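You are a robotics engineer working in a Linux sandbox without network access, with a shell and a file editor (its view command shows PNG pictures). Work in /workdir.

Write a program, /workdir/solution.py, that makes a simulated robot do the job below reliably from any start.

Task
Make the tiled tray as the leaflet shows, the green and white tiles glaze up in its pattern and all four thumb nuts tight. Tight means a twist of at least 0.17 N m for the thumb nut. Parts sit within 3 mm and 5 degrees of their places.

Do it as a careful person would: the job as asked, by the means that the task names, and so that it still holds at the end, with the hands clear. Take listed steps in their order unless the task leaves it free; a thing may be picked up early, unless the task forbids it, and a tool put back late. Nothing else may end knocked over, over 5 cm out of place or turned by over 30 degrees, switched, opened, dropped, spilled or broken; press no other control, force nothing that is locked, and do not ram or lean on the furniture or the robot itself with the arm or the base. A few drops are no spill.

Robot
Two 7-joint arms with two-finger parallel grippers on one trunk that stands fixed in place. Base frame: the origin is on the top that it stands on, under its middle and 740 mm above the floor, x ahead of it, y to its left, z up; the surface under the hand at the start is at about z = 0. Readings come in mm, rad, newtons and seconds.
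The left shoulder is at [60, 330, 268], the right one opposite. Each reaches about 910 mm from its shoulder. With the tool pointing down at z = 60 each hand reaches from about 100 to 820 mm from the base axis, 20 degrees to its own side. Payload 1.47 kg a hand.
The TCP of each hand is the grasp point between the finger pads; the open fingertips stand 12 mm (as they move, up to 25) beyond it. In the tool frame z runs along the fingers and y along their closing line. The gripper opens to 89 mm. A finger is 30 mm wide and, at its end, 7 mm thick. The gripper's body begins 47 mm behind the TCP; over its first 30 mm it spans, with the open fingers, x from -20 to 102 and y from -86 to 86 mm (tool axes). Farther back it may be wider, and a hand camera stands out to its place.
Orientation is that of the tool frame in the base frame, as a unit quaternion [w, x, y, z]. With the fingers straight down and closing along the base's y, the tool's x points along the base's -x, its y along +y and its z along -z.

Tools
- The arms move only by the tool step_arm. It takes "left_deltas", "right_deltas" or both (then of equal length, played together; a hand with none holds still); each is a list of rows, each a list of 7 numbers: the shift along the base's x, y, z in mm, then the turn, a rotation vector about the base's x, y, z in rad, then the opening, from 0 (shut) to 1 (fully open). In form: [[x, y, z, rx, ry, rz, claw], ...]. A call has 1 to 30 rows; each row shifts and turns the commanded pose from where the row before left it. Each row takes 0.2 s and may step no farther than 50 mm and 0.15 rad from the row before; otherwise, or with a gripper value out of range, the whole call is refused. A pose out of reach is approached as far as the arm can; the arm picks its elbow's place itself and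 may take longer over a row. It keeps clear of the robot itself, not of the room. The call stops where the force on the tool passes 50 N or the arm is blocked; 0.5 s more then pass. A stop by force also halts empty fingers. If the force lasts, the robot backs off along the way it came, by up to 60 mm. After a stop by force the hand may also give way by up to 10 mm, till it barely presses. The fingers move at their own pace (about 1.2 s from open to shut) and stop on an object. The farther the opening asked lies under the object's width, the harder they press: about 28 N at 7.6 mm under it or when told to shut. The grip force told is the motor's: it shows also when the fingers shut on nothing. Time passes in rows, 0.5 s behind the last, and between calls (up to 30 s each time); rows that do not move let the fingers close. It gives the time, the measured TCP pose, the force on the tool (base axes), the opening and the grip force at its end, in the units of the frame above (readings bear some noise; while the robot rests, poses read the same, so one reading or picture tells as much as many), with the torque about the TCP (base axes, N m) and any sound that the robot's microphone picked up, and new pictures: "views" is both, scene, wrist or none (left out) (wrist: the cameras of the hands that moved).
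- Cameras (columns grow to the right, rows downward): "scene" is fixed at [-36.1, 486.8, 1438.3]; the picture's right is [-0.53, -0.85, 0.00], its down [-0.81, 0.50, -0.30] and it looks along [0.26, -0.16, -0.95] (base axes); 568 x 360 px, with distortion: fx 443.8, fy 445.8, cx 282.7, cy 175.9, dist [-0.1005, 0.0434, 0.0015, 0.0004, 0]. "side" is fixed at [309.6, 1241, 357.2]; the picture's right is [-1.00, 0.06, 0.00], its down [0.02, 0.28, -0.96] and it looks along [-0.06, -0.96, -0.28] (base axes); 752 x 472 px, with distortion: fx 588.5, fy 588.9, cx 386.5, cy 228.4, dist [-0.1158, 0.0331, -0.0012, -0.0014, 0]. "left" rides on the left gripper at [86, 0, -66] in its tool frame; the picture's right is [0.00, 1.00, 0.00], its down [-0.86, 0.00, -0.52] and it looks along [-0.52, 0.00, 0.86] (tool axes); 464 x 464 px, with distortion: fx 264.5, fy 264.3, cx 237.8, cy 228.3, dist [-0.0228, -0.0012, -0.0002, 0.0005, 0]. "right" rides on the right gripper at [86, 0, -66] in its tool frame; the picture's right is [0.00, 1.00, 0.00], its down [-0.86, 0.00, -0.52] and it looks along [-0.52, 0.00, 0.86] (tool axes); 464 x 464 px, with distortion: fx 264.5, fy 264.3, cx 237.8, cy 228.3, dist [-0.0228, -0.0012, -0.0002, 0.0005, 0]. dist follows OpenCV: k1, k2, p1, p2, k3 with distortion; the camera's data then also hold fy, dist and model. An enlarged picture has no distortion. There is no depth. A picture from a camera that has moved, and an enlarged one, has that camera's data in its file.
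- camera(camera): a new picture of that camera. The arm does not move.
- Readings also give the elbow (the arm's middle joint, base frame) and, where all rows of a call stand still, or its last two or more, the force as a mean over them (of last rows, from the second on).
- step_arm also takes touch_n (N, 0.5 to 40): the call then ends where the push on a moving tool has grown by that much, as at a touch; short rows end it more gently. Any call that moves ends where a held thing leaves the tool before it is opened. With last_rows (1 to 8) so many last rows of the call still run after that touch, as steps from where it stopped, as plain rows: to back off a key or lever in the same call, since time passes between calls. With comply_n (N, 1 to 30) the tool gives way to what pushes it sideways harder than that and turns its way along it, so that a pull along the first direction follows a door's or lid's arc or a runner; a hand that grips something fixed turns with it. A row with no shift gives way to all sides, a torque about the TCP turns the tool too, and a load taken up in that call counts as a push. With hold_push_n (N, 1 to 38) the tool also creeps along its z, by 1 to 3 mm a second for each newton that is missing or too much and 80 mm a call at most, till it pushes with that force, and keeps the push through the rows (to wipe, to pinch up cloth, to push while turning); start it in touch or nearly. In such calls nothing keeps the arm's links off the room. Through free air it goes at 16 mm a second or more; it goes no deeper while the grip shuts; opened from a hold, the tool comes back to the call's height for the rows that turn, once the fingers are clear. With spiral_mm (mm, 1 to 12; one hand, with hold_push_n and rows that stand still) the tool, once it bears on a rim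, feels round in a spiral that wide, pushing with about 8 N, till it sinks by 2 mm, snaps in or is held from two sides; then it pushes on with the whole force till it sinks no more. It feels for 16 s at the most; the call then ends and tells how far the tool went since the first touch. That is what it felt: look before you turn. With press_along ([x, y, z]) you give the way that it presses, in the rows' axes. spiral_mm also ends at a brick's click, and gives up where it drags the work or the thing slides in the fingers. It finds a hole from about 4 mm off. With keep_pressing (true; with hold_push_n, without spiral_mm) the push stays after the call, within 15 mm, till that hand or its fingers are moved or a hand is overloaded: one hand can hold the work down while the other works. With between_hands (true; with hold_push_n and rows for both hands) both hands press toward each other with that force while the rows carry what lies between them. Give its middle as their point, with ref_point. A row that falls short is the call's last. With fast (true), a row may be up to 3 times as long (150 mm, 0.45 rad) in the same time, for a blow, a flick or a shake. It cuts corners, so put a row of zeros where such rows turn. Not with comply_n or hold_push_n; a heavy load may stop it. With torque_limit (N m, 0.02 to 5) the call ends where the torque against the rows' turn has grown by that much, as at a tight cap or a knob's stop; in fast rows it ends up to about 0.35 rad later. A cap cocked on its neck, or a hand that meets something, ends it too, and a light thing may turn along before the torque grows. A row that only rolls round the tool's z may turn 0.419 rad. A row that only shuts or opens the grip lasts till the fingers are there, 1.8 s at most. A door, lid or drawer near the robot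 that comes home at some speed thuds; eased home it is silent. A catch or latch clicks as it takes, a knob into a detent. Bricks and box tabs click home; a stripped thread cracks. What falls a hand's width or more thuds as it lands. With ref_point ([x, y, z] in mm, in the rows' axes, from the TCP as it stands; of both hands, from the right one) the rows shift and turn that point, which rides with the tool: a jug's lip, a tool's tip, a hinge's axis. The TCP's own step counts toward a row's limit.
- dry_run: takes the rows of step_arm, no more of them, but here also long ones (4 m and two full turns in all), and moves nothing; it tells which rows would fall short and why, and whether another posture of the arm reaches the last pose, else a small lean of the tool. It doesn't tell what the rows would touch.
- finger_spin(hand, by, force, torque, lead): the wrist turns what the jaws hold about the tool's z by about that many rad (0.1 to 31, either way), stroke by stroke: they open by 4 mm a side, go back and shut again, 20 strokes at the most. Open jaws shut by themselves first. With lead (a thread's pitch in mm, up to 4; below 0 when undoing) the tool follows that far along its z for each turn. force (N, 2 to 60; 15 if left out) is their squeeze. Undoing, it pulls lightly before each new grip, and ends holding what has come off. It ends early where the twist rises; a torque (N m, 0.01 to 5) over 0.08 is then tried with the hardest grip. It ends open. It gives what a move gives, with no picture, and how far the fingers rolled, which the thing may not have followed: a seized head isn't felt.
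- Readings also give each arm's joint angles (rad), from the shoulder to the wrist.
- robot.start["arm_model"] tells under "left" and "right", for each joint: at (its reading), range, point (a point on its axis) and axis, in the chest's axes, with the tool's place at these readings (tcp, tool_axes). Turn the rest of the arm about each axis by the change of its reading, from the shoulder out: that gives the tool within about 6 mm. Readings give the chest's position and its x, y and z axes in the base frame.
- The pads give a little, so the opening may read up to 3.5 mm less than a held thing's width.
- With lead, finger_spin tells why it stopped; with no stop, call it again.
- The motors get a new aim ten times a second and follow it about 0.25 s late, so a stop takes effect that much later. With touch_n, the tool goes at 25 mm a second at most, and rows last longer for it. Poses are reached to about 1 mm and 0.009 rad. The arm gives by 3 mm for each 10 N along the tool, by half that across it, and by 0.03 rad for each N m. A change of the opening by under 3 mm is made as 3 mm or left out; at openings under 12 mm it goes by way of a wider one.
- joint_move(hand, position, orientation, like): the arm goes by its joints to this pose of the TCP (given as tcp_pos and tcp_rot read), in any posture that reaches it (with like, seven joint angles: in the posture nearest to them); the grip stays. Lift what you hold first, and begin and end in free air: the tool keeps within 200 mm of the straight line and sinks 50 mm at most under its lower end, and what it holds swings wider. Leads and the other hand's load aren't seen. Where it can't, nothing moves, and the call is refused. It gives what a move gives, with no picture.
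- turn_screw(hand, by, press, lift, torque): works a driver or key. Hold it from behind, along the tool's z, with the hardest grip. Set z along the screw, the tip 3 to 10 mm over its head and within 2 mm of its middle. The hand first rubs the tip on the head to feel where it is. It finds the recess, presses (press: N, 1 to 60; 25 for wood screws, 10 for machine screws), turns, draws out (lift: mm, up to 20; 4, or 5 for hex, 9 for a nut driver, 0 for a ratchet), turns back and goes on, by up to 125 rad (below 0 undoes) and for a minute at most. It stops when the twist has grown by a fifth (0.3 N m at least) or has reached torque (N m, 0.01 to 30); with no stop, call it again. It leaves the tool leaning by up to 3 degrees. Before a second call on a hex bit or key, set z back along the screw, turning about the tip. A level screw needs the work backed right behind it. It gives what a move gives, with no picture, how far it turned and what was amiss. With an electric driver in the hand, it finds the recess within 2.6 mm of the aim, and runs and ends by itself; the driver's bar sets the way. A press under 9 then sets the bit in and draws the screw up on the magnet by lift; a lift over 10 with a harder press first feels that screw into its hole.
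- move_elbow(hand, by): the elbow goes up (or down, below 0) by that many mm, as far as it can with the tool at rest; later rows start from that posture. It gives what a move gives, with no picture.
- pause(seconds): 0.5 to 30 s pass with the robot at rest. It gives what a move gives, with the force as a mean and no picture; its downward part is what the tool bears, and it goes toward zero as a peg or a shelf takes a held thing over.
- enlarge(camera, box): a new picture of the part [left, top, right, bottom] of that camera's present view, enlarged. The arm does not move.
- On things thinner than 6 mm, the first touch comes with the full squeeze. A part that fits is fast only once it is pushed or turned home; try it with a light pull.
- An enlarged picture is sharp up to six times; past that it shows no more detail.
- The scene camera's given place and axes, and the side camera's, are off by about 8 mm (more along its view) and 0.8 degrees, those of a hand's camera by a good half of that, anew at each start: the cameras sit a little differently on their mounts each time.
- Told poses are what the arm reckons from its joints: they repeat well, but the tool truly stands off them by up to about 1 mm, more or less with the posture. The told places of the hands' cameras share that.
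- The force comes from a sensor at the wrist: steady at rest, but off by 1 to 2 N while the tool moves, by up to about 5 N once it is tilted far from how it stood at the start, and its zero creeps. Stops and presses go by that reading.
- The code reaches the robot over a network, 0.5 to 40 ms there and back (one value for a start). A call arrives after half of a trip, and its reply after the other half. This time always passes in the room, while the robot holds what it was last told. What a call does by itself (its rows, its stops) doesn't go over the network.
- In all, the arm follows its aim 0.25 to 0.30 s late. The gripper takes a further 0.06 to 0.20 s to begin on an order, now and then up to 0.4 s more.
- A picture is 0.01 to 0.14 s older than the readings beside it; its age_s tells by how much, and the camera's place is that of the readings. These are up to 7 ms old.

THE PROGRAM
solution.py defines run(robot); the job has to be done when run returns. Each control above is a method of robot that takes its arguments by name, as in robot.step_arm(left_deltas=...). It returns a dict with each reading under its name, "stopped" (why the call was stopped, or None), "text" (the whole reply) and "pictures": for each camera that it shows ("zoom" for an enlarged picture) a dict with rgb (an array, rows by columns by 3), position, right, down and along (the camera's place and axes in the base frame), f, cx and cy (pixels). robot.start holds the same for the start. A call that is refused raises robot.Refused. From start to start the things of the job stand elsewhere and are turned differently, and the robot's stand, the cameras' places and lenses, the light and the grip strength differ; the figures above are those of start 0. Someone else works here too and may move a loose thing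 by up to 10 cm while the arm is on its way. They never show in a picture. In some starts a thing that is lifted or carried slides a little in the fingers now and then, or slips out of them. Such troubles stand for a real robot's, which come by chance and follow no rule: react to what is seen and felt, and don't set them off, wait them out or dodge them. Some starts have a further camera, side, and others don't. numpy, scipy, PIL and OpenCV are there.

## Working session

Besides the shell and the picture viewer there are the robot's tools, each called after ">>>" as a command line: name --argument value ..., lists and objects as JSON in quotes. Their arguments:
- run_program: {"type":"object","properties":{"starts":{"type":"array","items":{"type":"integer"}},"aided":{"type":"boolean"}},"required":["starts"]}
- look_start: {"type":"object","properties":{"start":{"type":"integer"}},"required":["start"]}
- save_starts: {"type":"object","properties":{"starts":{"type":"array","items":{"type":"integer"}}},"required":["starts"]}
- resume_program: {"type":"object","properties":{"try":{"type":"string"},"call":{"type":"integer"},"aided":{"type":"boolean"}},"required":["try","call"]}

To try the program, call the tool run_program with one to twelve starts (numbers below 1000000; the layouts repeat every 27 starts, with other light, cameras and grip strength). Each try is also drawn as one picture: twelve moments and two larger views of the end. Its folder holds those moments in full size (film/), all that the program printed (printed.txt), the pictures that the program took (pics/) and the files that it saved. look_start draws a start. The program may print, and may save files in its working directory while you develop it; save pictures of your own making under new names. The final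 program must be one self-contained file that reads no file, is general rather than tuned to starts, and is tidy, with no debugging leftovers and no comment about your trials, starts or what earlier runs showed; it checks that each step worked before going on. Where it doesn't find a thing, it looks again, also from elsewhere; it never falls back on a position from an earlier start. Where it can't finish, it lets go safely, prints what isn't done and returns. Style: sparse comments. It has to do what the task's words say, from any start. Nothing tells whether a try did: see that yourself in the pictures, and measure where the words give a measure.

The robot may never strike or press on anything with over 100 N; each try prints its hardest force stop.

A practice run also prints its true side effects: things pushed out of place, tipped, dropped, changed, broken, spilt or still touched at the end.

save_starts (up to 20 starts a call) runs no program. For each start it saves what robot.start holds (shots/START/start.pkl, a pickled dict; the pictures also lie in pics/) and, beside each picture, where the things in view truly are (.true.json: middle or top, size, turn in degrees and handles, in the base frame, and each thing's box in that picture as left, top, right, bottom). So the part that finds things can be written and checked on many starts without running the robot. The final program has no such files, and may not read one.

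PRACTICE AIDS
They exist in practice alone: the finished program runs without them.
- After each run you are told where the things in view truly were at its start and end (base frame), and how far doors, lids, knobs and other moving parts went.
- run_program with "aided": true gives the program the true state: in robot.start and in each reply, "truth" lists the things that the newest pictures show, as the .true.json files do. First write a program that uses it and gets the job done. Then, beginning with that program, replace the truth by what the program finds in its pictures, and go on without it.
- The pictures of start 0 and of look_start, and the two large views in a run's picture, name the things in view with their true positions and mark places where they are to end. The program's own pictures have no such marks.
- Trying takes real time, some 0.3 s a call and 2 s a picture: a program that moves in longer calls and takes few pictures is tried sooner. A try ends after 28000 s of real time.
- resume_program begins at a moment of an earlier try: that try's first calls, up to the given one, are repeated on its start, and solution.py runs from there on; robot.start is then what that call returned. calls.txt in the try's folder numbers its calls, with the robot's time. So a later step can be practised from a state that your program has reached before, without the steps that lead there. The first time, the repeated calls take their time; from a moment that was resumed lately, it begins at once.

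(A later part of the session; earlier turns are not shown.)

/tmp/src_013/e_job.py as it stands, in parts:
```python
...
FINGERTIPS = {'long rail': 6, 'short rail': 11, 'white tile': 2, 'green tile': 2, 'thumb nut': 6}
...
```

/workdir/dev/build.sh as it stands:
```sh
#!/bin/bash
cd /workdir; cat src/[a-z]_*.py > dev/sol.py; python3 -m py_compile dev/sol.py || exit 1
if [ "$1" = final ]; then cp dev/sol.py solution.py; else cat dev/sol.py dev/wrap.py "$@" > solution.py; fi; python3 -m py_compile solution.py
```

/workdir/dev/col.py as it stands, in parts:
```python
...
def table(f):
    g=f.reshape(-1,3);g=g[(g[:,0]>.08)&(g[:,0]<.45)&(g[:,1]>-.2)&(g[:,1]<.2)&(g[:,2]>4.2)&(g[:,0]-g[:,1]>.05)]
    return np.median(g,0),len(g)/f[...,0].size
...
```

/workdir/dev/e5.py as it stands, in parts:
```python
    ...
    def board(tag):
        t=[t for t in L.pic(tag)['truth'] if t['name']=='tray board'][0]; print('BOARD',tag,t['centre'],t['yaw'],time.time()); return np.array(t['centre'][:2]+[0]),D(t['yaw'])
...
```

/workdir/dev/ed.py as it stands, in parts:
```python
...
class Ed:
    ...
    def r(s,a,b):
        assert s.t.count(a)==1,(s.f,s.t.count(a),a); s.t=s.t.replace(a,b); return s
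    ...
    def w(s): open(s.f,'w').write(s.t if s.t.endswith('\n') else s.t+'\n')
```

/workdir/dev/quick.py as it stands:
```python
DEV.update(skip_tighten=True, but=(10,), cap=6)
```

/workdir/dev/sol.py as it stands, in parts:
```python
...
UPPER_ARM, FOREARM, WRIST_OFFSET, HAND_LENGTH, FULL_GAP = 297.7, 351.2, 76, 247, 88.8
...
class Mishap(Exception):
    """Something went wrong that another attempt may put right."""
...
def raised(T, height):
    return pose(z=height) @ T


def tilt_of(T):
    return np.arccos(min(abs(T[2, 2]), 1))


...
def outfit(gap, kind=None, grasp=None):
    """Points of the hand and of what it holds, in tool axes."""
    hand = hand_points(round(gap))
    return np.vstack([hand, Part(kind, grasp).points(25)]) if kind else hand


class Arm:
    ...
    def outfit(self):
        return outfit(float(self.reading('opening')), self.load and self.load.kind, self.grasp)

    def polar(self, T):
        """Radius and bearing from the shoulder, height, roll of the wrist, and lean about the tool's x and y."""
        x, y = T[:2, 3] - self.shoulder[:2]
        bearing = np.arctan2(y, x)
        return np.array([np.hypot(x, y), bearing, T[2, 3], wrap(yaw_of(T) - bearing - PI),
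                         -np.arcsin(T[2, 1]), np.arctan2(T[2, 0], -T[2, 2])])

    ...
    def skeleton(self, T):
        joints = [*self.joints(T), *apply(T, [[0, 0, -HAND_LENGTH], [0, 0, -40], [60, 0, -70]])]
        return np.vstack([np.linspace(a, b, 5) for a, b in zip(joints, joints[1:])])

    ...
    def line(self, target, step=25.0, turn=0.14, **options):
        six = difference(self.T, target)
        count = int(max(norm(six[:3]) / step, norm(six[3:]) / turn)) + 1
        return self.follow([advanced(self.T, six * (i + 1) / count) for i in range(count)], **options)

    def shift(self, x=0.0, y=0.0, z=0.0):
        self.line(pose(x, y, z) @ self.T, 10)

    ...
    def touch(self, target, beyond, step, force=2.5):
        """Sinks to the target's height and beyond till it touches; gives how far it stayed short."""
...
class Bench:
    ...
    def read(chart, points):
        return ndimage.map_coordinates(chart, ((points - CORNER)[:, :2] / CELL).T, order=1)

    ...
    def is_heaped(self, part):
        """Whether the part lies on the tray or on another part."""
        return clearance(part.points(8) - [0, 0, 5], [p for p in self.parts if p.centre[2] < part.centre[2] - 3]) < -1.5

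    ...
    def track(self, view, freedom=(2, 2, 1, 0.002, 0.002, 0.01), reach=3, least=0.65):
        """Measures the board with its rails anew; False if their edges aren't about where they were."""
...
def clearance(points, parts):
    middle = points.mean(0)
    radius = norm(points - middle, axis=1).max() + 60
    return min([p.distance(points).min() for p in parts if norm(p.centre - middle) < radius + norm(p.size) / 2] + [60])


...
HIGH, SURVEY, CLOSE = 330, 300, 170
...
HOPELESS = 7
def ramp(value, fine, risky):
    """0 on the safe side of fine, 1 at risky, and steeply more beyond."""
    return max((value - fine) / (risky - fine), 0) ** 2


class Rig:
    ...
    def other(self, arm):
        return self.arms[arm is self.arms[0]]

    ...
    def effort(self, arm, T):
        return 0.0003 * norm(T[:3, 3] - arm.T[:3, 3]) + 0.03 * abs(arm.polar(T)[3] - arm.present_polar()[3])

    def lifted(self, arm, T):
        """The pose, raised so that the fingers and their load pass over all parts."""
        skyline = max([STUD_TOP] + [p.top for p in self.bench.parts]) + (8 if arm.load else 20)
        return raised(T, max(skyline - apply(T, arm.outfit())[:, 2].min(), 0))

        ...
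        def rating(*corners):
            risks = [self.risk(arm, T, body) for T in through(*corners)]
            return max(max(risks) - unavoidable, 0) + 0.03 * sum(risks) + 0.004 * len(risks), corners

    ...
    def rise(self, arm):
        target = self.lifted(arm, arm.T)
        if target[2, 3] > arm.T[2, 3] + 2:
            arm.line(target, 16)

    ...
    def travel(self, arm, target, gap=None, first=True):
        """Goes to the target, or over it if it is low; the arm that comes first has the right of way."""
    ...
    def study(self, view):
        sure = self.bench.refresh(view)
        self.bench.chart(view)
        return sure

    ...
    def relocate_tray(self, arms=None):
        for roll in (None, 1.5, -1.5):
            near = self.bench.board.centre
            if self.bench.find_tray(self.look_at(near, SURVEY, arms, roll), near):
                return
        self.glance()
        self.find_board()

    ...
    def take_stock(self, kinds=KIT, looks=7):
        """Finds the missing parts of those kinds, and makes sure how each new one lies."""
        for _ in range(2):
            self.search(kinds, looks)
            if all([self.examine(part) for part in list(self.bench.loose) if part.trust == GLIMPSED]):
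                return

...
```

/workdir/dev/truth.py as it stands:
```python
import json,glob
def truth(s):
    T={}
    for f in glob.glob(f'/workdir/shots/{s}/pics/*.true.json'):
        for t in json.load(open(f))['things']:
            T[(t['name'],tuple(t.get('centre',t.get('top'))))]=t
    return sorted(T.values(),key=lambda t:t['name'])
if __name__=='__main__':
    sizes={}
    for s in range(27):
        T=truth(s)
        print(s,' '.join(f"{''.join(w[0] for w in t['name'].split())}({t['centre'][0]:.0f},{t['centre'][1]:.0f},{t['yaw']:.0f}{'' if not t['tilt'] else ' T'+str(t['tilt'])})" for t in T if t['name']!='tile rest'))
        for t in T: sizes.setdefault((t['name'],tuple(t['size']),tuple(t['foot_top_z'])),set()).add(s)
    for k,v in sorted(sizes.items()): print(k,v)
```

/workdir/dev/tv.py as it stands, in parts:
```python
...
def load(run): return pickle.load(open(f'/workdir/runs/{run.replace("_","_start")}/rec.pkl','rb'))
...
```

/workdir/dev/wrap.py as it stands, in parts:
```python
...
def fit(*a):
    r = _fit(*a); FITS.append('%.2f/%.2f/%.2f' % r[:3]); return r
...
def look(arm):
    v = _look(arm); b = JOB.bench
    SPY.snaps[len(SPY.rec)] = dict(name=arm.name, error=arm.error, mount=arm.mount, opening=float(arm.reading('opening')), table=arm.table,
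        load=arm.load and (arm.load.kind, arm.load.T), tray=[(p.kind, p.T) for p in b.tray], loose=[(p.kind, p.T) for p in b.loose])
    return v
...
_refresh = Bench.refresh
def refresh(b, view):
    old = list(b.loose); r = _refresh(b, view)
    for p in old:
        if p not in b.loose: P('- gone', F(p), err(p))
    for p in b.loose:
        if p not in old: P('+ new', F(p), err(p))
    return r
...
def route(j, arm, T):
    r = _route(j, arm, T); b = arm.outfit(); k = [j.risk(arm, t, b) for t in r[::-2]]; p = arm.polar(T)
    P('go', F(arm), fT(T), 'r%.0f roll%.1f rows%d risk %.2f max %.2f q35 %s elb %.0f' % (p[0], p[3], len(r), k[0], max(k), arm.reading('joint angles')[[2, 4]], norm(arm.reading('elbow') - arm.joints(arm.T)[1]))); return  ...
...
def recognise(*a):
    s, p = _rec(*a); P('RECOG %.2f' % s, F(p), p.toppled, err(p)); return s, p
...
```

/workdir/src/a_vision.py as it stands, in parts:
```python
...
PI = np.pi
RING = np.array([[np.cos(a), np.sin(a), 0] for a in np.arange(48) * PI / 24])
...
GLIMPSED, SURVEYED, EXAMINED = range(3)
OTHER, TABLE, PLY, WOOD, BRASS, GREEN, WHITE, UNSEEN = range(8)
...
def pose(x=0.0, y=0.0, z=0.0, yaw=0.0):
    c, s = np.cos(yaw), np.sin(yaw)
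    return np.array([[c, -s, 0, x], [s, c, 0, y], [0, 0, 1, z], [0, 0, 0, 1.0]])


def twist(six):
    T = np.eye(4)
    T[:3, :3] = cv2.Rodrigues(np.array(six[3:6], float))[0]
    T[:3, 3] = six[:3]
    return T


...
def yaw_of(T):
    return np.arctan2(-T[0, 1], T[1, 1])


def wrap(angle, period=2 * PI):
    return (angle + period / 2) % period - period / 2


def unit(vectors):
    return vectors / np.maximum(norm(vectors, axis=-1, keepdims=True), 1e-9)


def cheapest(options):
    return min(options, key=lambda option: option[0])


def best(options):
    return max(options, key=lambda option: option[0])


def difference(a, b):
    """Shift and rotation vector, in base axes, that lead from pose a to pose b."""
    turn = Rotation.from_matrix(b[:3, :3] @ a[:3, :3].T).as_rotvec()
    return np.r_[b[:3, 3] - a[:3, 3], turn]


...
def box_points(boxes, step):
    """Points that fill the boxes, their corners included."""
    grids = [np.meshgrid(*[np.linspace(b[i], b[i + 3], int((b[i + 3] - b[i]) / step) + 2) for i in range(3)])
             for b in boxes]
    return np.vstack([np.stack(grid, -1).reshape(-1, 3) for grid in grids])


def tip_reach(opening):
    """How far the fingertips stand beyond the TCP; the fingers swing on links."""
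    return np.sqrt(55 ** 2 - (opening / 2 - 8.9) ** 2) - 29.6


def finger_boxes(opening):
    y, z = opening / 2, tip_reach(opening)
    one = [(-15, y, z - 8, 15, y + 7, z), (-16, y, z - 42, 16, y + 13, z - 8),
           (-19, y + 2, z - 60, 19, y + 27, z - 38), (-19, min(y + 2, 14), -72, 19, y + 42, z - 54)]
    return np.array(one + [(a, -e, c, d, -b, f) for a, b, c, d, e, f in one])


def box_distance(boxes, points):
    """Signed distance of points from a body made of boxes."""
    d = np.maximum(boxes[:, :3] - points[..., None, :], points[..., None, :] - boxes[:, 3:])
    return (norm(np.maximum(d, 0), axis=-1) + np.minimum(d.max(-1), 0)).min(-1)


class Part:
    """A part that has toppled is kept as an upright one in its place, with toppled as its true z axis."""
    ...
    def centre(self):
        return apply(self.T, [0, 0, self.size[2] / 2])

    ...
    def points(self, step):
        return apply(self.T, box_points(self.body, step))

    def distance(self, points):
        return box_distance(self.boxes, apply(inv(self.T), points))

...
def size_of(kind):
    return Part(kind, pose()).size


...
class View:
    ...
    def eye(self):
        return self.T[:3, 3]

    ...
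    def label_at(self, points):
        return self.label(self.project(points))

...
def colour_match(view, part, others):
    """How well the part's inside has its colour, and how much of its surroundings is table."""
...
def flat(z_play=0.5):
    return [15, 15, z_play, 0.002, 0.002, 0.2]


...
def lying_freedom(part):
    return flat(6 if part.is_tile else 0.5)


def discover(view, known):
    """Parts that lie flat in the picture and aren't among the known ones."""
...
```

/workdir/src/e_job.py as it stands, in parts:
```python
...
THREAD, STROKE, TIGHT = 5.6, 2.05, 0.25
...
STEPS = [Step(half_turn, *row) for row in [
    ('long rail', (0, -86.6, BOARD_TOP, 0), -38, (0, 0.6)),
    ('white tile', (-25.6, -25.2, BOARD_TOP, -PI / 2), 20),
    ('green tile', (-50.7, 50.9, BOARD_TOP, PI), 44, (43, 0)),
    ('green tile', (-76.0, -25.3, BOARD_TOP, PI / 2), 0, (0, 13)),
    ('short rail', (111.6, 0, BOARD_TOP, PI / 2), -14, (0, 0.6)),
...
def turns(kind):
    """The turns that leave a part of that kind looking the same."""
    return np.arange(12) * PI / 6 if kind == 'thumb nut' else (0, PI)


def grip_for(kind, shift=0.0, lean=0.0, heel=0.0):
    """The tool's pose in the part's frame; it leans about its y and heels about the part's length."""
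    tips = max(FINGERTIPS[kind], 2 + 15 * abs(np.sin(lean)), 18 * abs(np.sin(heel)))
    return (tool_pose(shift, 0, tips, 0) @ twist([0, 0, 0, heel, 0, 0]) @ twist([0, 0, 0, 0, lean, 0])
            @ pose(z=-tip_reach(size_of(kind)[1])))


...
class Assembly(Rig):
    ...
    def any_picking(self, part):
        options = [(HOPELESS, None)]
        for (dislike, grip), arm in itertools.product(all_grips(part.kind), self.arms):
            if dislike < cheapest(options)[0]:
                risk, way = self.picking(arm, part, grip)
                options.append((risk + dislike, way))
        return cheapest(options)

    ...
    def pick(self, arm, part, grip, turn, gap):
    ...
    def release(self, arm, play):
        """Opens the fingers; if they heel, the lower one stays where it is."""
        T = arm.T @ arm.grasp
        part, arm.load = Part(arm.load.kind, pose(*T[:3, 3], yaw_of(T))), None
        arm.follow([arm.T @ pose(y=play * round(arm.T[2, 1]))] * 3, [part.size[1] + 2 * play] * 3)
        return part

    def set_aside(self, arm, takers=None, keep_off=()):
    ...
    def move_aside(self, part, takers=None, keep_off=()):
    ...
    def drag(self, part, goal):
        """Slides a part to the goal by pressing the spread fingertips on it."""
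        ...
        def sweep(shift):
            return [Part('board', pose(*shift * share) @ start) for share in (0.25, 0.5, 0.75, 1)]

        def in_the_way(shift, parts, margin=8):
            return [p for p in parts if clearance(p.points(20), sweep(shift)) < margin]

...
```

View /workdir/dev/a.png

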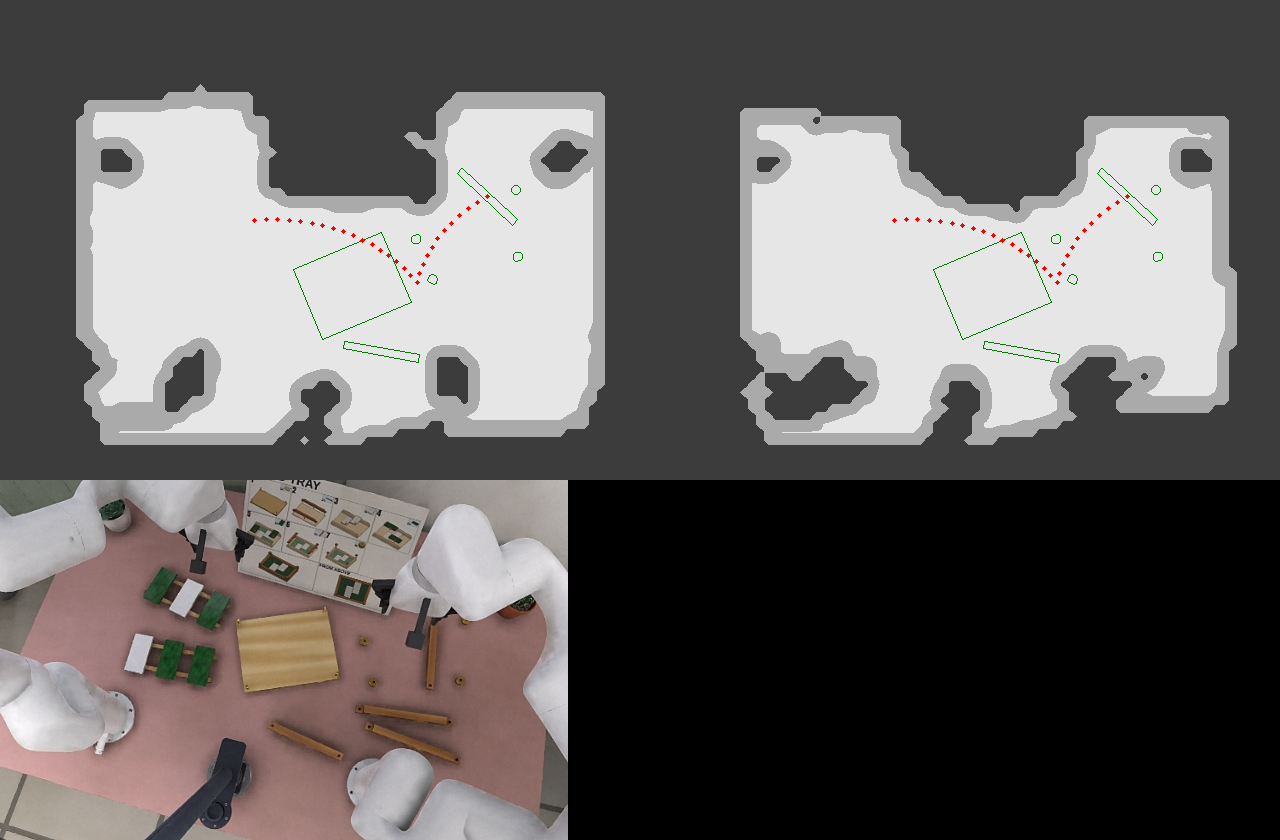

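```bash
cd /workdir; n=$(grep "BUILD 10" runs/017_start17/out.txt | head -1 | awk '{print $1}'); W=150 dev/lg 017_17 $n 9999 "go \|unwind\|rummage\|track\|examine\|free_h\|forget\|gauge\|MISHAP X\|touch" | head -70
```

```text
662 put_in S10
662 pick R tn(351.6,4.6,-0.3|-117.9) (0.0,0.0,31.4|-0.0) 5.76 40.00
674 INJECT thumb nut (351.6,5.8,105.8|-146.7 t34.6)
686 RECOG 0.71 tn(382.6,58.5,0.5|108.2) [-0.2 0.7 0.6] err[-1.4 1.5 -2.5] TILT90
688 put_in S10
688 pick R tn(446.7,-169.5,0.0|119.3) (0.0,0.0,31.4|-0.0) 1.05 40.00
709 start_thread R (244.7,321.3,61.1|-37.9 t1.1) -> True F[ 1.2 -0.9 -2.9] open21.1
713 drag gt(327.4,122.8,10.0|172.8) (327.0,124.5,10.0|172.3)
722 drag gt(255.0,158.4,10.0|-97.8) (255.3,160.1,10.0|-97.6)
730 put_in S11
730 pick R tn(314.7,-43.1,-0.1|163.4) (0.0,0.0,31.4|-0.0) 0.52 40.00
742 INJECT thumb nut (328.5,-12.9,121.1|-150.6 t20.0)
744 + new tn(376.4,6.9,0.0|179.5) err[ 1.4 -0.1 0. ] TILT180
754 RECOG 0.79 tn(374.3,7.6,-1.6|115.5) [-0. 0. -1.] err[-0.7 0.6 -1.6] TILT180
758 put_in S11
758 pick L tn(457.8,251.3,0.0|133.3) (0.0,0.0,31.4|-0.0) 3.14 40.00
777 start_thread L (381.9,82.9,62.3|-157.6) -> True F[-1.2 2.9 -2.8] open21.1
781 put_in S12
781 move_aside tn(382.6,58.5,0.5|108.2) [[L (0.0,0.0,31.4|-0.0)]]
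781 pick R tn(382.6,58.5,0.5|108.2) (0.0,0.0,31.4|-0.0) 3.14 40.00
791 set_aside R [[L (0.0,0.0,31.4|-0.0)]] []
796 INJECT thumb nut (403.7,32.0,127.1|-71.8 t44.1)
802 + new tn(446.8,17.5,-0.0|179.2) 
811 RECOG 0.84 tn(448.7,16.6,-1.6|169.4) [-0. 0. -1.] 
813 put_in S12
813 move_aside tn(374.3,7.6,-1.6|115.5) [[L (0.0,0.0,31.4|-0.0)]]
813 pick L tn(374.3,7.6,-1.6|115.5) (-6.3,0.0,30.6|-0.0 t14.3) 0.00 40.00
821 set_aside L [[L (0.0,0.0,31.4|-0.0)]] []
836 RECOG 0.72 tn(408.1,-46.4,1.4|-100.1) [-0.2 -1. 0. ] 
836 move_aside tn(448.7,16.6,-1.6|169.4) [[L (0.0,0.0,31.4|-0.0)]]
836 pick R tn(448.7,16.6,-1.6|169.4) (-6.3,0.0,30.6|-0.0 t14.3) 2.62 40.00
843 set_aside R [[L (0.0,0.0,31.4|-0.0)]] []
860 RECOG 0.73 tn(352.3,-23.6,2.0|130.0) [-0.6 0.8 -0. ] err[-0.7 1.4 -1. ] TILT90
860 move_aside tn(408.1,-46.4,1.4|-100.1) [[L (0.0,0.0,31.4|-0.0)]]
860 pick L tn(408.1,-46.4,1.4|-100.1) (-6.3,0.0,30.6|-0.0 t14.3) 3.14 40.00
868 STOP step_arm stopped in row 5 (left hand): the held thing left the tool
868 MISHAP the part slipped out of the fingers
881 RECOG 0.82 tn(412.4,-23.6,1.9|79.7) [0.1 0.8 0.6] err[ 0.4 1.4 -0.1] TILT50
886 put_in S12
886 move_aside tn(412.4,-23.6,1.9|79.7) [[L (0.0,0.0,31.4|-0.0)]]
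886 pick R tn(412.4,-23.6,1.9|79.7) (0.0,0.0,31.4|-0.0) 3.14 40.00
893 set_aside R [[L (0.0,0.0,31.4|-0.0)]] []
910 RECOG 0.85 tn(469.7,38.3,-1.1|23.4 t0.5) None err[-0.3 0.2 -1.1]
910 pick L tn(469.7,38.3,0.0|23.4) (0.0,0.0,31.4|-0.0) 0.00 40.00
929 start_thread L (410.4,301.2,61.6|-128.3) -> True F[ 0.3 1.2 -3.4] open22.1
935 put_in S13
935 move_aside tn(352.3,-23.6,2.0|130.0) [[L (0.0,0.0,31.4|-0.0)]]
935 pick R tn(352.3,-23.6,2.0|130.0) (-6.3,0.0,30.6|-0.0 t14.3) 3.14 40.00
945 set_aside R [[L (0.0,0.0,31.4|-0.0)]] []
950 INJECT thumb nut (304.3,-36.8,69.3|-50.1 t60.0)
958 + new tn(293.3,-26.6,0.0|179.5) err[ 0.3 -0.6 0. ]
964 RECOG 0.80 tn(293.5,-26.8,-2.0|11.3 t0.5) None err[ 0.5 -0.7 -2. ]
966 put_in S13
966 pick R tn(293.5,-26.8,0.0|11.3) (0.0,0.0,31.4|-0.0) 4.19 40.00
985 start_thread R (208.9,105.9,61.0|-38.5 t0.8) -> True F[ 0.5 -1.6 -2.2] open21.8
```

```bash
cd /workdir; for s in 6 12 19 3 7 17 20; do echo -n "$s: "; grep MISHAP runs/017_start$s/out.txt | grep -v "MISHAP X\|no longer\|get to its\|could not be taken" | sed 's/  */ /g' | cut -c1-70 | awk '{$2="";$3="";print}' | tr '\n' '|' | sed 's/the //g; s/  */ /g' | cut -c1-330; echo; done; W=150 dev/lg 017_20 960 1100 "go \|unwind\|rummage\|track\|free_h\|gauge\|touch" | tail -12
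```

```text
6: 
12: 
19: 109 part slipped out of fingers|471 fingers found no room beside green tile|752 green tile is not at height that was expected|761 green tile is not at height that was expected|771 green tile is not at height that was expected|779 green tile is not at height that was expected|785 green tile is not at height that was expected|792 

3: 152 fingers found no room beside thumb nut|

7: 237 fingers found no room beside white tile|424 part slipped out of fingers|488 fingers missed green tile|623 green tile is not at height that was expected|631 green tile is not at height that was expected|642 green tile is not at height that was expected|649 green tile is not at height that was expected|

17: 441 part slipped out of fingers|468 part slipped out of fingers|480 fingers found no room beside green tile|868 part slipped out of fingers|

20: 142 fingers found no room beside long rail|258 part slipped out of fingers|414 green tile is not at height that was expected|720 part slipped out of fingers|833 part slipped out of fingers|896 part slipped out of fingers|

1025 KEY left hand  row 20 (row 20: the arm would meet the other arm; short by 1.0 mm and 0.105 rad)
1025 MISHAP the left hand did not get to its aim
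1025 examine sr(230.0,-229.5,0.0|151.4)
1026 KEY left hand  row 1 (row 1: the arm would meet the other arm; short by 4.0 mm and 0.105 rad)
1026 MISHAP the left hand did not get to its aim
1026 examine sr(230.0,-229.5,0.0|151.4)
1027 KEY left hand  row 1 (row 1: the arm would meet the other arm; short by 20.0 mm and 0.122 rad)
1027 MISHAP the left hand did not get to its aim
1027 examine sr(230.0,-229.5,0.0|151.4)
1028 KEY left hand  row 1 (row 1: the arm would meet the other arm; short by 42.0 mm and 0.07 rad)
1028 MISHAP the left hand did not get to its aim
1029 KEY left hand  row 1 (row 1: the arm would meet the other arm; short by 6.0 mm and 0.0 rad)
```

```bash
cd /workdir; cat dev/ed.py; cat > /tmp/p1.py <<'E'
import sys; sys.path.insert(0,'/workdir/dev')
from ed import Ed
a=Ed('a')
a.r('''def advanced(T, six):''','''def apart(a, b):
    return norm(difference(a, b) * [1, 1, 1, 100, 100, 100])


def advanced(T, six):''')
a.r('''def apply(T, points):''','''def tipped(about_x=0.0, about_y=0.0):
    return twist([0, 0, 0, about_x, 0, 0]) @ twist([0, 0, 0, 0, about_y, 0])


def apply(T, points):''')
a.r("box_points(self.boxes, 1000))[:, 2].max()","box_points(self.boxes, 1000))[:, 2].max() + 12 * (self.toppled is not None)")
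a.d('recognise','''def recognise(views, guess, known):
    """Tries each way in which a fallen part can come to rest; gives the best one's agreement and the part."""
    middle = pose(z=10 if guess.material == BRASS else guess.size[2] / 2)
    if guess.material == BRASS:
        ways = [(pose(yaw=yaw) @ tipped(0, tilt), (0.02 + 0.2 * np.sin(tilt), 0.02))
                for tilt, yaw in [(0, 0), (PI, 0), *itertools.product((0.87, PI / 2), np.arange(8) * PI / 4)]]
    elif guess.material == WOOD:
        ways = [(tipped(roll), (0.02, 0.1)) for roll in np.arange(4) * PI / 2]
    else:
        ways = [(tipped(*tilt), (0.1, 0.1)) for tilt in [(0, 0), (0.7, 0), (-0.7, 0), *0.25 * RING[::12, :2]]]
    trials = []
    for way, play in ways:
        part = Part(guess.kind, guess.T @ middle @ way @ inv(middle))
        for reach in (12 if part.is_tile else 6, 3):
            result = fit(views, [part], known, [15, 15, 15, *play, 0.1], reach)
        colour = np.median([colour_match(view, part, known)[0] for view in views])
        trials.append((result.agreement - max(0.7 - colour, 0), part))
    return best(trials)


def stand_in(part):
    """Poses a fallen part like an upright one that the fingers would take at the same spot."""
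    T, up = part.T, part.T[:3, 2]
    roll, (x, y, z) = np.arctan2(T[2, 1], T[2, 2]), apply(T, [0, 0, 10])
    if part.material == BRASS:
        if up[2] < 0.85:
            part.T, part.toppled = pose(x, y, z - (9 if up[2] > -0.7 else 7), np.arctan2(up[1], up[0])), up
    elif part.material == WOOD:
        part.T = T @ pose(z=10) @ tipped(-roll) @ pose(z=-10)
        if z < 13:
            part.T = pose(x, y, 0, yaw_of(part.T))
        if abs(roll) > PI / 4:
            part.T, part.toppled = part.T @ pose(z=12.7 - FINGERTIPS[part.kind]), up
    elif abs(roll) > 0.12:
        heel, low_edge = max(min(abs(roll), 0.25), abs(roll) - 0.45), pose(0, -np.copysign(24.5, roll), 9)
        part.T = T @ low_edge @ tipped(np.copysign(heel, roll) - roll) @ inv(low_edge) @ pose(z=11 * heel - 1)
        part.toppled = up
''')
a.w()

b=Ed('b')
b.r('''def tool_pose(''','''class Blocked(Mishap):
    """A move fell short."""


def tool_pose(''')
b.r("twist([0, 0, 0, lean_x, 0, 0]) @ twist([0, 0, 0, 0, lean_y, 0])","tipped(lean_x, lean_y)")
b.r('''            if stop or norm(difference(poses[last], self.T) * [1, 1, 1, 100, 100, 100]) > 12:
                raise Mishap(''','''            if stop or apart(poses[last], self.T) > 12:
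                raise Blocked(''')
b.r('''    def follow(self''','''    def bulge(self, T):
        """The middle of the shoulder's housing, which stands out to the inner side."""
        return apply(pose(*self.shoulder, self.polar(T)[1]), [0, -np.copysign(70, self.shoulder[1]), 0])

    def follow(self''')
b.w()

c=Ed('c')
c.r('''        level = min(levels, key=lambda z: abs(z - part.T[2, 3]))
        if abs(level - part.T[2, 3]) < 4 and tilt_of(part.T) < 0.03:
''','''        height = max(part.T[2, 3] + 1.5 * part.is_tile, 0)
        level = min(levels, key=lambda z: abs(z - height))
        if abs(level - height) < 4 + 2 * part.is_tile and tilt_of(part.T) * part.size[0] < 7.5:
''')
c.d('refresh','''    def refit(self, view, part):
        """Measures a loose part anew, or drops it if it is gone; True if the view shows it about where it was."""
        others = [p for p in self.parts if p is not part]
        trial, colour = Part(part.kind, part.T), colour_match(view, part, others)[0]
        result = fit([view], [trial], others, flat(0.02) if part.trust == EXAMINED else lying_freedom(part), 6)
        fitted = result.support > 0.7 and result.spread < 2 and colour_match(view, trial, others)[0] > 0.7
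        if fitted and part.toppled is None:
            part.T = trial.T
        if not fitted and result.share > 0.5 and colour < 0.35:
            self.loose.remove(part)
        return fitted or (part.trust == EXAMINED and colour > 0.6)

    def refresh(self, view, wanted=None):
        """Brings the loose parts up to date; gives those that the view has shown clearly."""
        far = [p for p in self.loose if p is not wanted
               and (view.label_at(p.centre) == UNSEEN or norm((p.centre - view.eye)[:2]) > 1.1 * view.eye[2])]
        sure = [p for p in list(self.loose) if p not in far and self.refit(view, p)]
        for part in discover(view, self.tray + sure + far):
            self.loose = [p for p in self.loose if p in sure or p.distance(part.points(10)).min() > 0] + [part]
            sure.append(part)
        return sure
''')
c.w()

d=Ed('d')
d.r("self.aim, self.failed_aims = None, []","self.aim, self.failed_aims, self.failed_picks = None, [], []")
d.r('''        to_mast, to_other =''','''        to_posts[:, 1] -= np.interp(points[:, 2], [130, 220], [0, 60])
        hazard = self.bench.hazard(points).max()
        to_mast, to_other =''')
d.r("1.5 * np.log1p(ramp(self.bench.hazard(points).max(), -28, 3))","1.5 * np.log1p(ramp(hazard, -28, 3) + 3 * ramp(hazard, -10, 5))")
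d.r('''            ways += [rating(start, np.r_[via, 0, 0], end) for via in itertools.product(
                (250, 340, 430, 520, 610), (start[1], middle[1], end[1]),
                (middle[2], max(start[2], end[2], 200)), (start[3], end[3]))]
''','''            for radius, bearings, z, roll in itertools.product(
                    (250, 320, 390, 460, 530, 610), ([start[1]], [middle[1]], [end[1]], [start[1], end[1]]),
                    (middle[2], max(start[2], end[2], 200)), (start[3], middle[3], end[3])):
                ways.append(rating(start, *[np.r_[radius, bearing, z, roll, 0, 0] for bearing in bearings], end))
''')
d.r('''            return ramp(cdist(other.skeleton(T)[3:], busy).min(), 270, 190)
''','''            return (ramp(cdist(other.skeleton(T)[3:], busy).min(), 270, 190)
                    + 0.5 * ramp(cdist([other.bulge(T)], busy).min(), 190, 130))
''')
d.r('''        poses = self.route(arm, self.lifted(arm, target))
''','''        start, poses = arm.T, self.route(arm, self.lifted(arm, target))
''')
d.r('''        arm.follow(poses, [arm.gap if gap is None else gap] * len(poses))
''','''        try:
            arm.follow(poses, [arm.gap if gap is None else gap] * len(poses))
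        except Blocked:
            reached = np.argmin([apart(T, arm.T) for T in poses])
            arm.line(poses[reached - 4] if reached >= 4 else start)
            raise
''')
d.d('look_at','''    def viewpoint(self, point, height, arms, roll):
        """Cost, arm and pose for a picture of that point: from that height if it is safe, with about that roll."""
        options = [(2 * HOPELESS, arms[0], arms[0].T)]
        for (dislike, z), arm, slant, yaw in itertools.product(((0, height), (2.5, SURVEY)), arms,
                                                               (0.45, 0.65, 0.85), np.arange(16) * PI / 8):
            if dislike < cheapest(options)[0]:
                T = tool_pose(*point[:2], z, yaw + yaw_of(arm.T)) @ pose(x=slant * (z + 66) - 86)
                unwanted = self.effort(arm, T) if roll is None else 0.3 * (arm.polar(T)[3] - roll) ** 2
                options.append((self.risk(arm, T, outfit(FULL_GAP)) + dislike + unwanted + ramp(slant, 0.45, 0.8), arm, T))
        return cheapest(options)

    def look_at(self, point, height, arms=None, roll=None):
        _, arm, T = self.viewpoint(point, height, arms or [arm for arm in self.arms if not arm.load], roll)
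        self.travel(arm, T, None if arm.load else FULL_GAP)
        return arm.look()
''')
d.r('''        bench, height = self.bench, guess.centre[2] + 95 + guess.size[0] / 4
        views = [self.look_at(guess.centre, height, roll=-1.8)]
        views += [self.look_at(guess.centre, height, [self.aim[0]], roll) for roll in (0, 1.8)]
''','''        bench, height, rolls = self.bench, guess.centre[2] + 95 + guess.size[0] / 4, (-1.8, 0, 1.8)
        arm = min(self.arms, key=lambda arm: 0.3 * (arm is not self.aim[0])
                  + sum(self.viewpoint(guess.centre, height, [arm], roll)[0] for roll in rolls))
        views = [self.look_at(guess.centre, height, [arm], roll) for roll in rolls]
''')
d.r('''            return False
        if part.toppled is None:''','''            return False
        stand_in(part)
        if part.toppled is None:''')
d.r('''    def study(self, view):
        sure = self.bench.refresh(view)''','''    def study(self, view, wanted=None):
        sure = self.bench.refresh(view, wanted)''')
d.w()

e=Ed('e')
e.r('''    return (tool_pose(shift, 0, tips, 0) @ twist([0, 0, 0, heel, 0, 0]) @ twist([0, 0, 0, 0, lean, 0])
            @ pose(z=-tip_reach(size_of(kind)[1])))''','''    return tool_pose(shift, 0, tips, 0) @ tipped(heel, lean) @ pose(z=-tip_reach(size_of(kind)[1]))''')
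e.r('''        return 3 * abs(lean), grip_for(part.kind, shift, lean, np.clip(-np.arctan2(y, z), -1.0, 1.0))''',
'''        heel = 0 if part.is_tile else np.clip(-np.arctan2(y, z), -MOST_HEEL, MOST_HEEL)
        return 3 * abs(lean * heel), grip_for(part.kind, shift, lean, heel)''')
e.r("THREAD, STROKE, TIGHT = 5.6, 2.05, 0.25","THREAD, STROKE, TIGHT = 5.6, 2.05, 0.25\nMOST_HEEL = 0.96  # beyond it the gripper's knuckle meets the table before the fingertips do")
e.r('''            if part.toppled is not None:
                dislike += righting''','''            dislike += 2.5 * sum(norm(spot - part.centre) < 10 for spot in self.failed_picks)
            if part.toppled is not None:
                dislike += righting''')
e.r('''                risk = rough + self.risk(arm, T @ inv(arm.grasp), body, bench.parts)
''','''                points = apply(T @ inv(arm.grasp), body)
                risk = rough + self.risk(arm, T @ inv(arm.grasp), body, bench.parts)
                risk += ramp(bench.read(room, points[points[:, 2] < 25]).min(), 15, 5)
''')
e.r("self.study(arm.look()):","self.study(arm.look(), part):")
e.r('''        arm.line(raised(target, 22))
''','''        arm.line(raised(target, 22))
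        self.failed_picks.append(part.centre)
''')
e.r('''        bench.loose.remove(part)
        arm.load, arm.grasp =''','''        self.failed_picks.pop()
        bench.loose.remove(part)
        arm.load, arm.grasp =''')
e.d('release','''    def release(self, arm, play):
        T = arm.T @ arm.grasp
        part, arm.load = Part(arm.load.kind, pose(*T[:3, 3], yaw_of(T))), None
        arm.follow([arm.T] * 3, [part.size[1] + 2 * play] * 3)
        return part
''')
e.r("self.release(arm, 8 if upright else 2)","self.release(arm, 8 if upright or arm.load.is_tile else 2)")
e.d('move_aside','''    def move_aside(self, part, takers=None, keep_off=()):
        _, way = self.any_picking(part)
        if not way:
            part.trust = GLIMPSED
            if part.material == BRASS or tilt_of(part.T) > 0.12 or not self.loosen(part):
                self.shove(part)
            raise Mishap(f'neither hand can take the {part.kind}')
        self.pick(*way)
        self.set_aside(way[0], takers, keep_off)
''')
e.r('"""Slides a part away from what keeps the fingers off it."""','"""Slides a level part away from what keeps the fingers off it; False if that would not help."""')
e.r('''            self.drag(part, goal)
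            part.T = goal
''','''            self.drag(part, goal)
            part.T = goal
        return goal is not start

    def shove(self, part):
        """Pushes a part along with the shut fingers, off what it leans on and toward free table."""
        others, room = [p for p in self.bench.parts if p is not part], self.bench.room(())
        options = [(HOPELESS, None, None, None)]
        for arm, turn, quarter in itertools.product(self.arms, turns(part.kind), range(4)):
            behind, ahead = apply(part.T @ pose(yaw=turn), [[-part.size[0] / 2 - 22, 0, 0], [part.size[0] / 2 + 40, 0, 0]])
            T = tool_pose(*behind[:2], max(behind[2], 0) + 2 + tip_reach(0), yaw_of(part.T) + turn + quarter * PI / 2)
            motion = pose(*50 * unit((ahead - behind)[:2]))
            risk = max(self.risk(arm, at, outfit(0), others) + fouling(at, 0, part.clutter) for at in (T, motion @ T))
            options.append((risk + self.effort(arm, T) + ramp(self.bench.read(room, ahead[None])[0], 40, 0), arm, T, motion))
        _, arm, T, motion = cheapest(options)
        if arm:
            self.travel(arm, T, 0)
            arm.touch(T, 0, 4)
            arm.shift(z=0.7)
            arm.line(motion @ arm.T, 4, touch_n=6)
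            self.rise(arm)
            part.T = pose(*0.8 * motion[:2, 3]) @ part.T
''')
e.r('''                risk += ramp(box_distance(finger_boxes(gap), apply(inv(T), part.clutter)).min(initial=9), 2.5, 0)
''','''                risk += fouling(T, gap, part.clutter)
''')
e.r('''def righting(''','''def fouling(T, gap, clutter):
    return ramp(box_distance(finger_boxes(gap), apply(inv(T), clutter)).min(initial=9), 2.5, 0)


def righting(''')
e.r('''                low = tilt_of(off) < 0.06 and off[2, 3] < 3 + THREAD * (part.material == BRASS)
                if part.is_tile:
                    fits = low and norm(off[:2, 3]) < 55 and abs(wrap(yaw_of(off), PI)) < 0.3 or self.any_picking(part)[0] > 3
                else:
                    fits = low and norm(off[:2, 3]) < 2
                if fits:
''','''                if part.is_tile:
                    fits = norm(off[:2, 3]) < 55 and abs(wrap(yaw_of(off), PI)) < 0.3 or self.any_picking(part)[0] > 3
                else:
                    fits = norm(off[:2, 3]) < 2
                if fits and tilt_of(off) < 0.06 and off[2, 3] < 3 + THREAD * (part.material == BRASS):
''')
e.r('''            while blockers := in_the_way(shift, bench.loose):
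                self.move_aside(blockers[0], keep_off=sweep(shift))
''','''            self.clear_away(lambda part: in_the_way(shift, [part]), sweep(shift))
''')
e.r('''        while blockers := [p for p in bench.loose if clearance(needed, [p]) < 5 or bench.is_heaped(p)]:
            self.move_aside(max(blockers, key=lambda part: part.centre[2]))
''','''        self.clear_away(lambda part: clearance(needed, [part]) < 5 or bench.is_heaped(part))
''')
e.r('''    def loosen(self''','''    def clear_away(self, hinders, keep_off=()):
        """Moves the loose parts that hinder aside, the uppermost first."""
        for _ in STEPS:
            if parts := [part for part in self.bench.loose if hinders(part)]:
                self.move_aside(max(parts, key=lambda part: part.centre[2]), keep_off=keep_off)

    def loosen(self''')
e.r("        self.failed_aims = []\n","        self.failed_aims, self.failed_picks = [], []\n")
e.r("attempts=8","attempts=12")
e.r('''                        self.take_stock()
''','''                        if not self.bench.track(self.look_at(self.bench.board.centre, CLOSE)):
                            self.relocate_tray()
                        self.take_stock()
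''')
e.w()
E
python3 /tmp/p1.py; sed -i 's/def refresh(b, view):/def refresh(b, view, *a):/; s/_refresh(b, view)/_refresh(b, view, *a)/; s/trace(Assembly, .loosen.);/trace(Assembly, "loosen"); trace(Assembly, "shove");/' dev/wrap.py; dev/build.sh dev/quick.py; grep -n "def adopt" -A16 src/e_job.py | head -8; time python3 dev/fake.py 3 | tail -3
```

```text
import re
class Ed:
    def __init__(s,f): s.f=f if '/' in f else __import__('glob').glob(f'/workdir/src/{f}_*.py')[0]; s.t=open(s.f).read()
    def r(s,a,b):
        assert s.t.count(a)==1,(s.f,s.t.count(a),a); s.t=s.t.replace(a,b); return s
    def d(s,name,new=''):
        """replace a def or class by name"""
        m=list(re.finditer(r'^( *)(?:@.*\n *)?(?:def|class) %s\b.*\n(?:(?:\1 +.*)?\n)*?(?=\n*(?:\Z| {0,4}\S))'%name,s.t,re.M))
        assert len(m)==1,(name,len(m)); a=m[0].start(); ind=len(m[0].group(1)); L=s.t[a:].split('\n'); i=2 if L[0].strip().startswith('@') else 1
        while i<len(L) and (not L[i].strip() or len(L[i])-len(L[i].lstrip())>ind): i+=1
        j=i
        while not L[j-1].strip(): j-=1
        s.t=s.t[:a]+(new.strip('\n')+'\n'+'\n'.join(L[j:]) if new else '\n'.join(L[i:])); return s
    def w(s): open(s.f,'w').write(s.t if s.t.endswith('\n') else s.t+'\n')
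304:    def adopt(self, step):
305-        """Counts a part that has fallen into the step's place as placed; so too a tile that can only be slid there."""
306-        bench = self.bench
307-        for part in bench.lying(step.kind):
308-            if bench.board.distance(part.centre) < 25 and part.toppled is None:
309-                off = inv(bench.board.T @ step.place) @ part.T
310-                if part.is_tile:
311-                    fits = norm(off[:2, 3]) < 55 and abs(wrap(yaw_of(off), PI)) < 0.3 or self.any_picking(part)[0] > 3
RuntimeError: cap

sim 829 real 114 cpu 115 placed 5 tight 0 151:fingers missed white tile | 170:fingers missed white tile | 217:fingers missed white tile | 275:short rail is no longer where it was | 370:a green tile is not in its place | 486:a green tile is not in its place | 579:fingers missed green tile
real	1m54.692s
user	1m50.248s
sys	0m4.380s
```

```bash
cd /workdir; sed -n 25,80p dev/fake.py | cut -c1-220; 
```

```text
        r=dict(stopped=stop,clock=s.clock)
        for h,a in s.A.items():
            r.update({h+'_tcp_pos':a.T[:3,3].copy(),h+'_tcp_rot':np.roll(Rotation.from_matrix(a.T[:3,:3]).as_quat(),1),h+'_opening':a.open,h+'_grasp_force':20 if a.load else 0,h+'_contact_force':[0,0,a.F],h+'_torque':[0,
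        return r
    def onstud(s,p): return p.material==BRASS and p.T[2,3]<36.5 and min(norm(apply(s.board.T,[u,v,0])[:2]-p.T[:2,3]) for u,v in STUDS)<2
    def floor(s,p): return 35.8 if s.onstud(p) else 10 if s.board.distance(p.centre*[1,1,0])<=0 else 0
    def move_elbow(s,**k): return s.reply()
    def step_arm(s,left_deltas=None,right_deltas=None,touch_n=None,**k):
        a=s.A['left' if left_deltas else 'right']; rows=left_deltas or right_deltas; s.clock+=.5
        for r in rows:
            if len(rows)>30 or norm(r[:3])>50 or norm(r[3:6])>(.419 if norm(r[:2])<.1 else .15) or not 0<=r[6]<=1: raise s.Refused(str(r))
        for r in rows:
            s.clock+=.2; T=advanced(a.T,r[:6]); g=r[6]*88.8; a.F=0; p=a.load
            tip=apply(T,[0,a.open/2+3,tip_reach(a.open)]); under=[q for q in s.parts if q.distance(tip)<0 and q is not p]
            if touch_n and r[2]<0 and (under or p and (T@a.grasp)[2,3]<s.floor(Part(p.kind,T@a.grasp))): return s.reply("as much as was asked row's line")
            for q in under:
                for o in s.parts if q is s.board else [q]:
                    if o is q or abs(o.T[2,3]-10)<.5: o.T=pose(*r[:2])@o.T
            a.T=T
            if p and (getattr(p,'fix',0) or s.onstud(p)):
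                if not getattr(p,'fix',0): p.fix=1; p.T[2,3]=35.7
                p.T[2,3]=max(30,p.T[2,3]+.9*r[5]/6.28); a.F=-3*max((T@a.grasp)[2,3]-p.T[2,3],0)
            elif p: p.T=T@a.grasp
            slip=False
            if p and norm(r[:2])>5: s.carries+=1; slip=s.carries in s.slips
            if p and (g>p.size[1] or slip):
                a.load=None
                if not getattr(p,'fix',0): p.T=pose(*p.T[:2,3],s.floor(p),yaw_of(p.T))
                if slip: a.open=g; return s.reply('left the tool')
            if not a.load:
                was,a.open=a.open,g
                for q in s.parts:
                    if q is not s.board and g<q.size[1]<was and q.distance(apply(T,[0,0,21]))<0: a.load,a.grasp,a.open=q,inv(T)@q.T,q.size[1]-.4
        return s.reply()
    def finger_spin(s,hand,by,**k):
        a=s.A[hand]; a.load=None; a.open=32; s.clock+=8; p=min((p for p in s.parts if p.material==BRASS),key=lambda p:norm(p.centre-a.T[:3,3]))
        a.T=a.T@pose(yaw=by); p.T[2,3]=max(30,p.T[2,3]-by/6.28); return s.reply('torque asked for' if p.T[2,3]<=30 else None)
    def camera(s,camera):
        pic=dict(s.start['pictures'][camera])
        if camera!='scene':
            a=s.A[camera]; C=a.T@a.mount; pic.update(position=C[:3,3],right=C[:3,0],down=C[:3,1],along=C[:3,2],dist=np.zeros(5)); im=np.full((928,928,3),90,np.uint8)
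            def poly(P,c):
                q=(P-C[:3,3])@C[:3,:3]; q=q[q[:,2]>8]
                if len(q)>2: cv2.fillConvexPoly(im,cv2.convexHull(((q[:,:2]/q[:,2:]*[pic['f'],pic['fy']]+[pic['cx'],pic['cy']])*16-4).astype(np.int32)),tuple(map(int,c)),8,3)
            poly(s.top,COL[TABLE])
            for p in sorted(s.parts,key=lambda p:p.T[2,3]+p.size[2]+(p.kind=='short rail')*.5):
                if p.material==BRASS:
                    poly(apply(p.T,np.r_[RING*10.5+[0,0,4.5],RING*10.5+[0,0,15.5]]),COL[BRASS]); poly(apply(p.T,RING*3.1+[0,0,16]),(50,35,10))
                else:
                    for b in p.body: poly(apply(p.T,box_points([b],1000)),np.array(COL[p.material])*(.45 if p.is_tile else 1))
                    if p.is_tile: poly(apply(p.T,box_points([(-50,-24.5,8,50,24.5,8)],1000)),COL[p.material])
            if s.leaf is not None: poly(s.leaf,COL[WHITE])
            pic['rgb']=cv2.resize(im,(464,464),interpolation=cv2.INTER_AREA)
        return dict(pictures={camera:pic},truth=[dict(name=p.kind,centre=p.centre,yaw=np.degrees(yaw_of(p.T)),tilt=0) for p in s.parts])
if __name__=='__main__':
    n=int(sys.argv[1]); os.makedirs(f'/workdir/runs/f_start{n}',exist_ok=True); os.chdir(f'/workdir/runs/f_start{n}'); S.DEV['steps']=int(os.environ.get('STEPS',0)); print(n,end=' '); S.run(Robot(n,map(int,sys.argv[2:]))
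```

```bash
cd /workdir; W=150 dev/lg f_3 143 152 | tail -6;  W=150 dev/lg f_3 268 276 | tail -8
```

```text
145 go L (495.9,621.1,101.7|-174.9 t25.8) r524 roll-0.5 rows15 risk 0.07 max 1.61 q35 [0. 0.] elb 0
150 touch (466.2,617.0,41.4|-175.0 t25.8) 0 -> 0.00 F[0. 0. 0.] dev[0. 0. 0.] open67.0
151 forget wt(456.2,616.1,12.0|-175.0)
151 MISHAP the fingers missed the white tile
151 free_hands
152 go L (372.2,130.7,170.0|117.5) r370 roll-0.5 rows13 risk 0.00 max 0.32 q35 [0. 0.] elb 0
273 pick L sr(199.3,66.3,2.1|86.1) (0.0,0.0,36.4|-0.0) 0 36.00
273 go L (199.1,66.3,108.5|86.1) r298 roll-0.6 rows13 risk 0.02 max 0.02 q35 [0. 0.] elb 0
275 - gone sr(199.3,66.3,2.1|86.1) err[ 2.3 -0.7 2.1]0.1
275 + new sr(197.1,67.3,0.1|86.0) err[0.1 0.3 0.1]-0.0
275 forget sr(199.3,66.3,2.1|86.1)
275 MISHAP the short rail is no longer where it was
275 free_hands
275 go L (369.3,129.8,170.0|108.6) r368 roll-0.7 rows5 risk 0.00 max 0.24 q35 [0. 0.] elb 0
```

```bash
cd /workdir; W=150 dev/lg f_3 0 276 | grep "sr(19\|sr(20" | head; grep -h "pick.* wt(45\|pick.* [wg]t(.* t[12][0-9]" runs/015*/out.txt runs/016*/out.txt | sed 's/  */ /g' | cut -c1-100 | head
```

```text
41 + new sr(196.5,67.6,0.3|86.1) err[-0.5 0.6 0.3]0.1
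273 move_aside sr(199.3,66.3,2.1|86.1) []
273 pick L sr(199.3,66.3,2.1|86.1) (0.0,0.0,36.4|-0.0) 0 36.00
275 - gone sr(199.3,66.3,2.1|86.1) err[ 2.3 -0.7 2.1]0.1
275 + new sr(197.1,67.3,0.1|86.0) err[0.1 0.3 0.1]-0.0
275 forget sr(199.3,66.3,2.1|86.1)
 289 491 pick L gt(133.1,442.1,13.3|167.2) (-37.4,0.0,29.4|-0.0 t25.8) 0 67.00
 199 374 pick L wt(518.5,549.3,15.4|130.1) (-5.7,0.0,28.1|-0.0 t14.3) 0 67.00
 303 496 pick L gt(159.9,564.0,12.6|28.0) (-5.7,0.0,28.1|-0.0 t14.3) 3.14 67.00
 162 274 pick L wt(249.5,358.2,9.3|153.7) (-33.0,0.0,28.1|-0.0 t14.3) 0 67.00
```

```bash
cd /workdir; cat > /tmp/p2.py <<'E'
import sys; sys.path.insert(0,'/workdir/dev')
from ed import Ed
c=Ed('c')
c.r('''        result = fit([view], [trial], others, flat(0.02) if part.trust == EXAMINED else lying_freedom(part), 6)
''','''        result = fit([view], [trial], others, lying_freedom(part), 6)
''')
c.r('''        if fitted and part.toppled is None:
            part.T = trial.T
''','''        if fitted and part.toppled is None:
            part.T = advanced(part.T, difference(part.T, trial.T) * [1, 1, part.height_unknown, 0, 0, 1])
''')
c.w()
a=Ed('a')
a.r("return flat(6 if part.is_tile else 0.5)","return flat(6 if part.height_unknown else 0.5)")
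a.r('''    @property
    def top(self):''','''    @property
    def height_unknown(self):
        return self.is_tile and self.trust != EXAMINED

    @property
    def top(self):''')
a.w()
E
python3 /tmp/p2.py; sed -i 's/cap=45/cap=45, seed=1/' dev/inject.py; dev/build.sh dev/inject.py; nproc
```

```text
2
```

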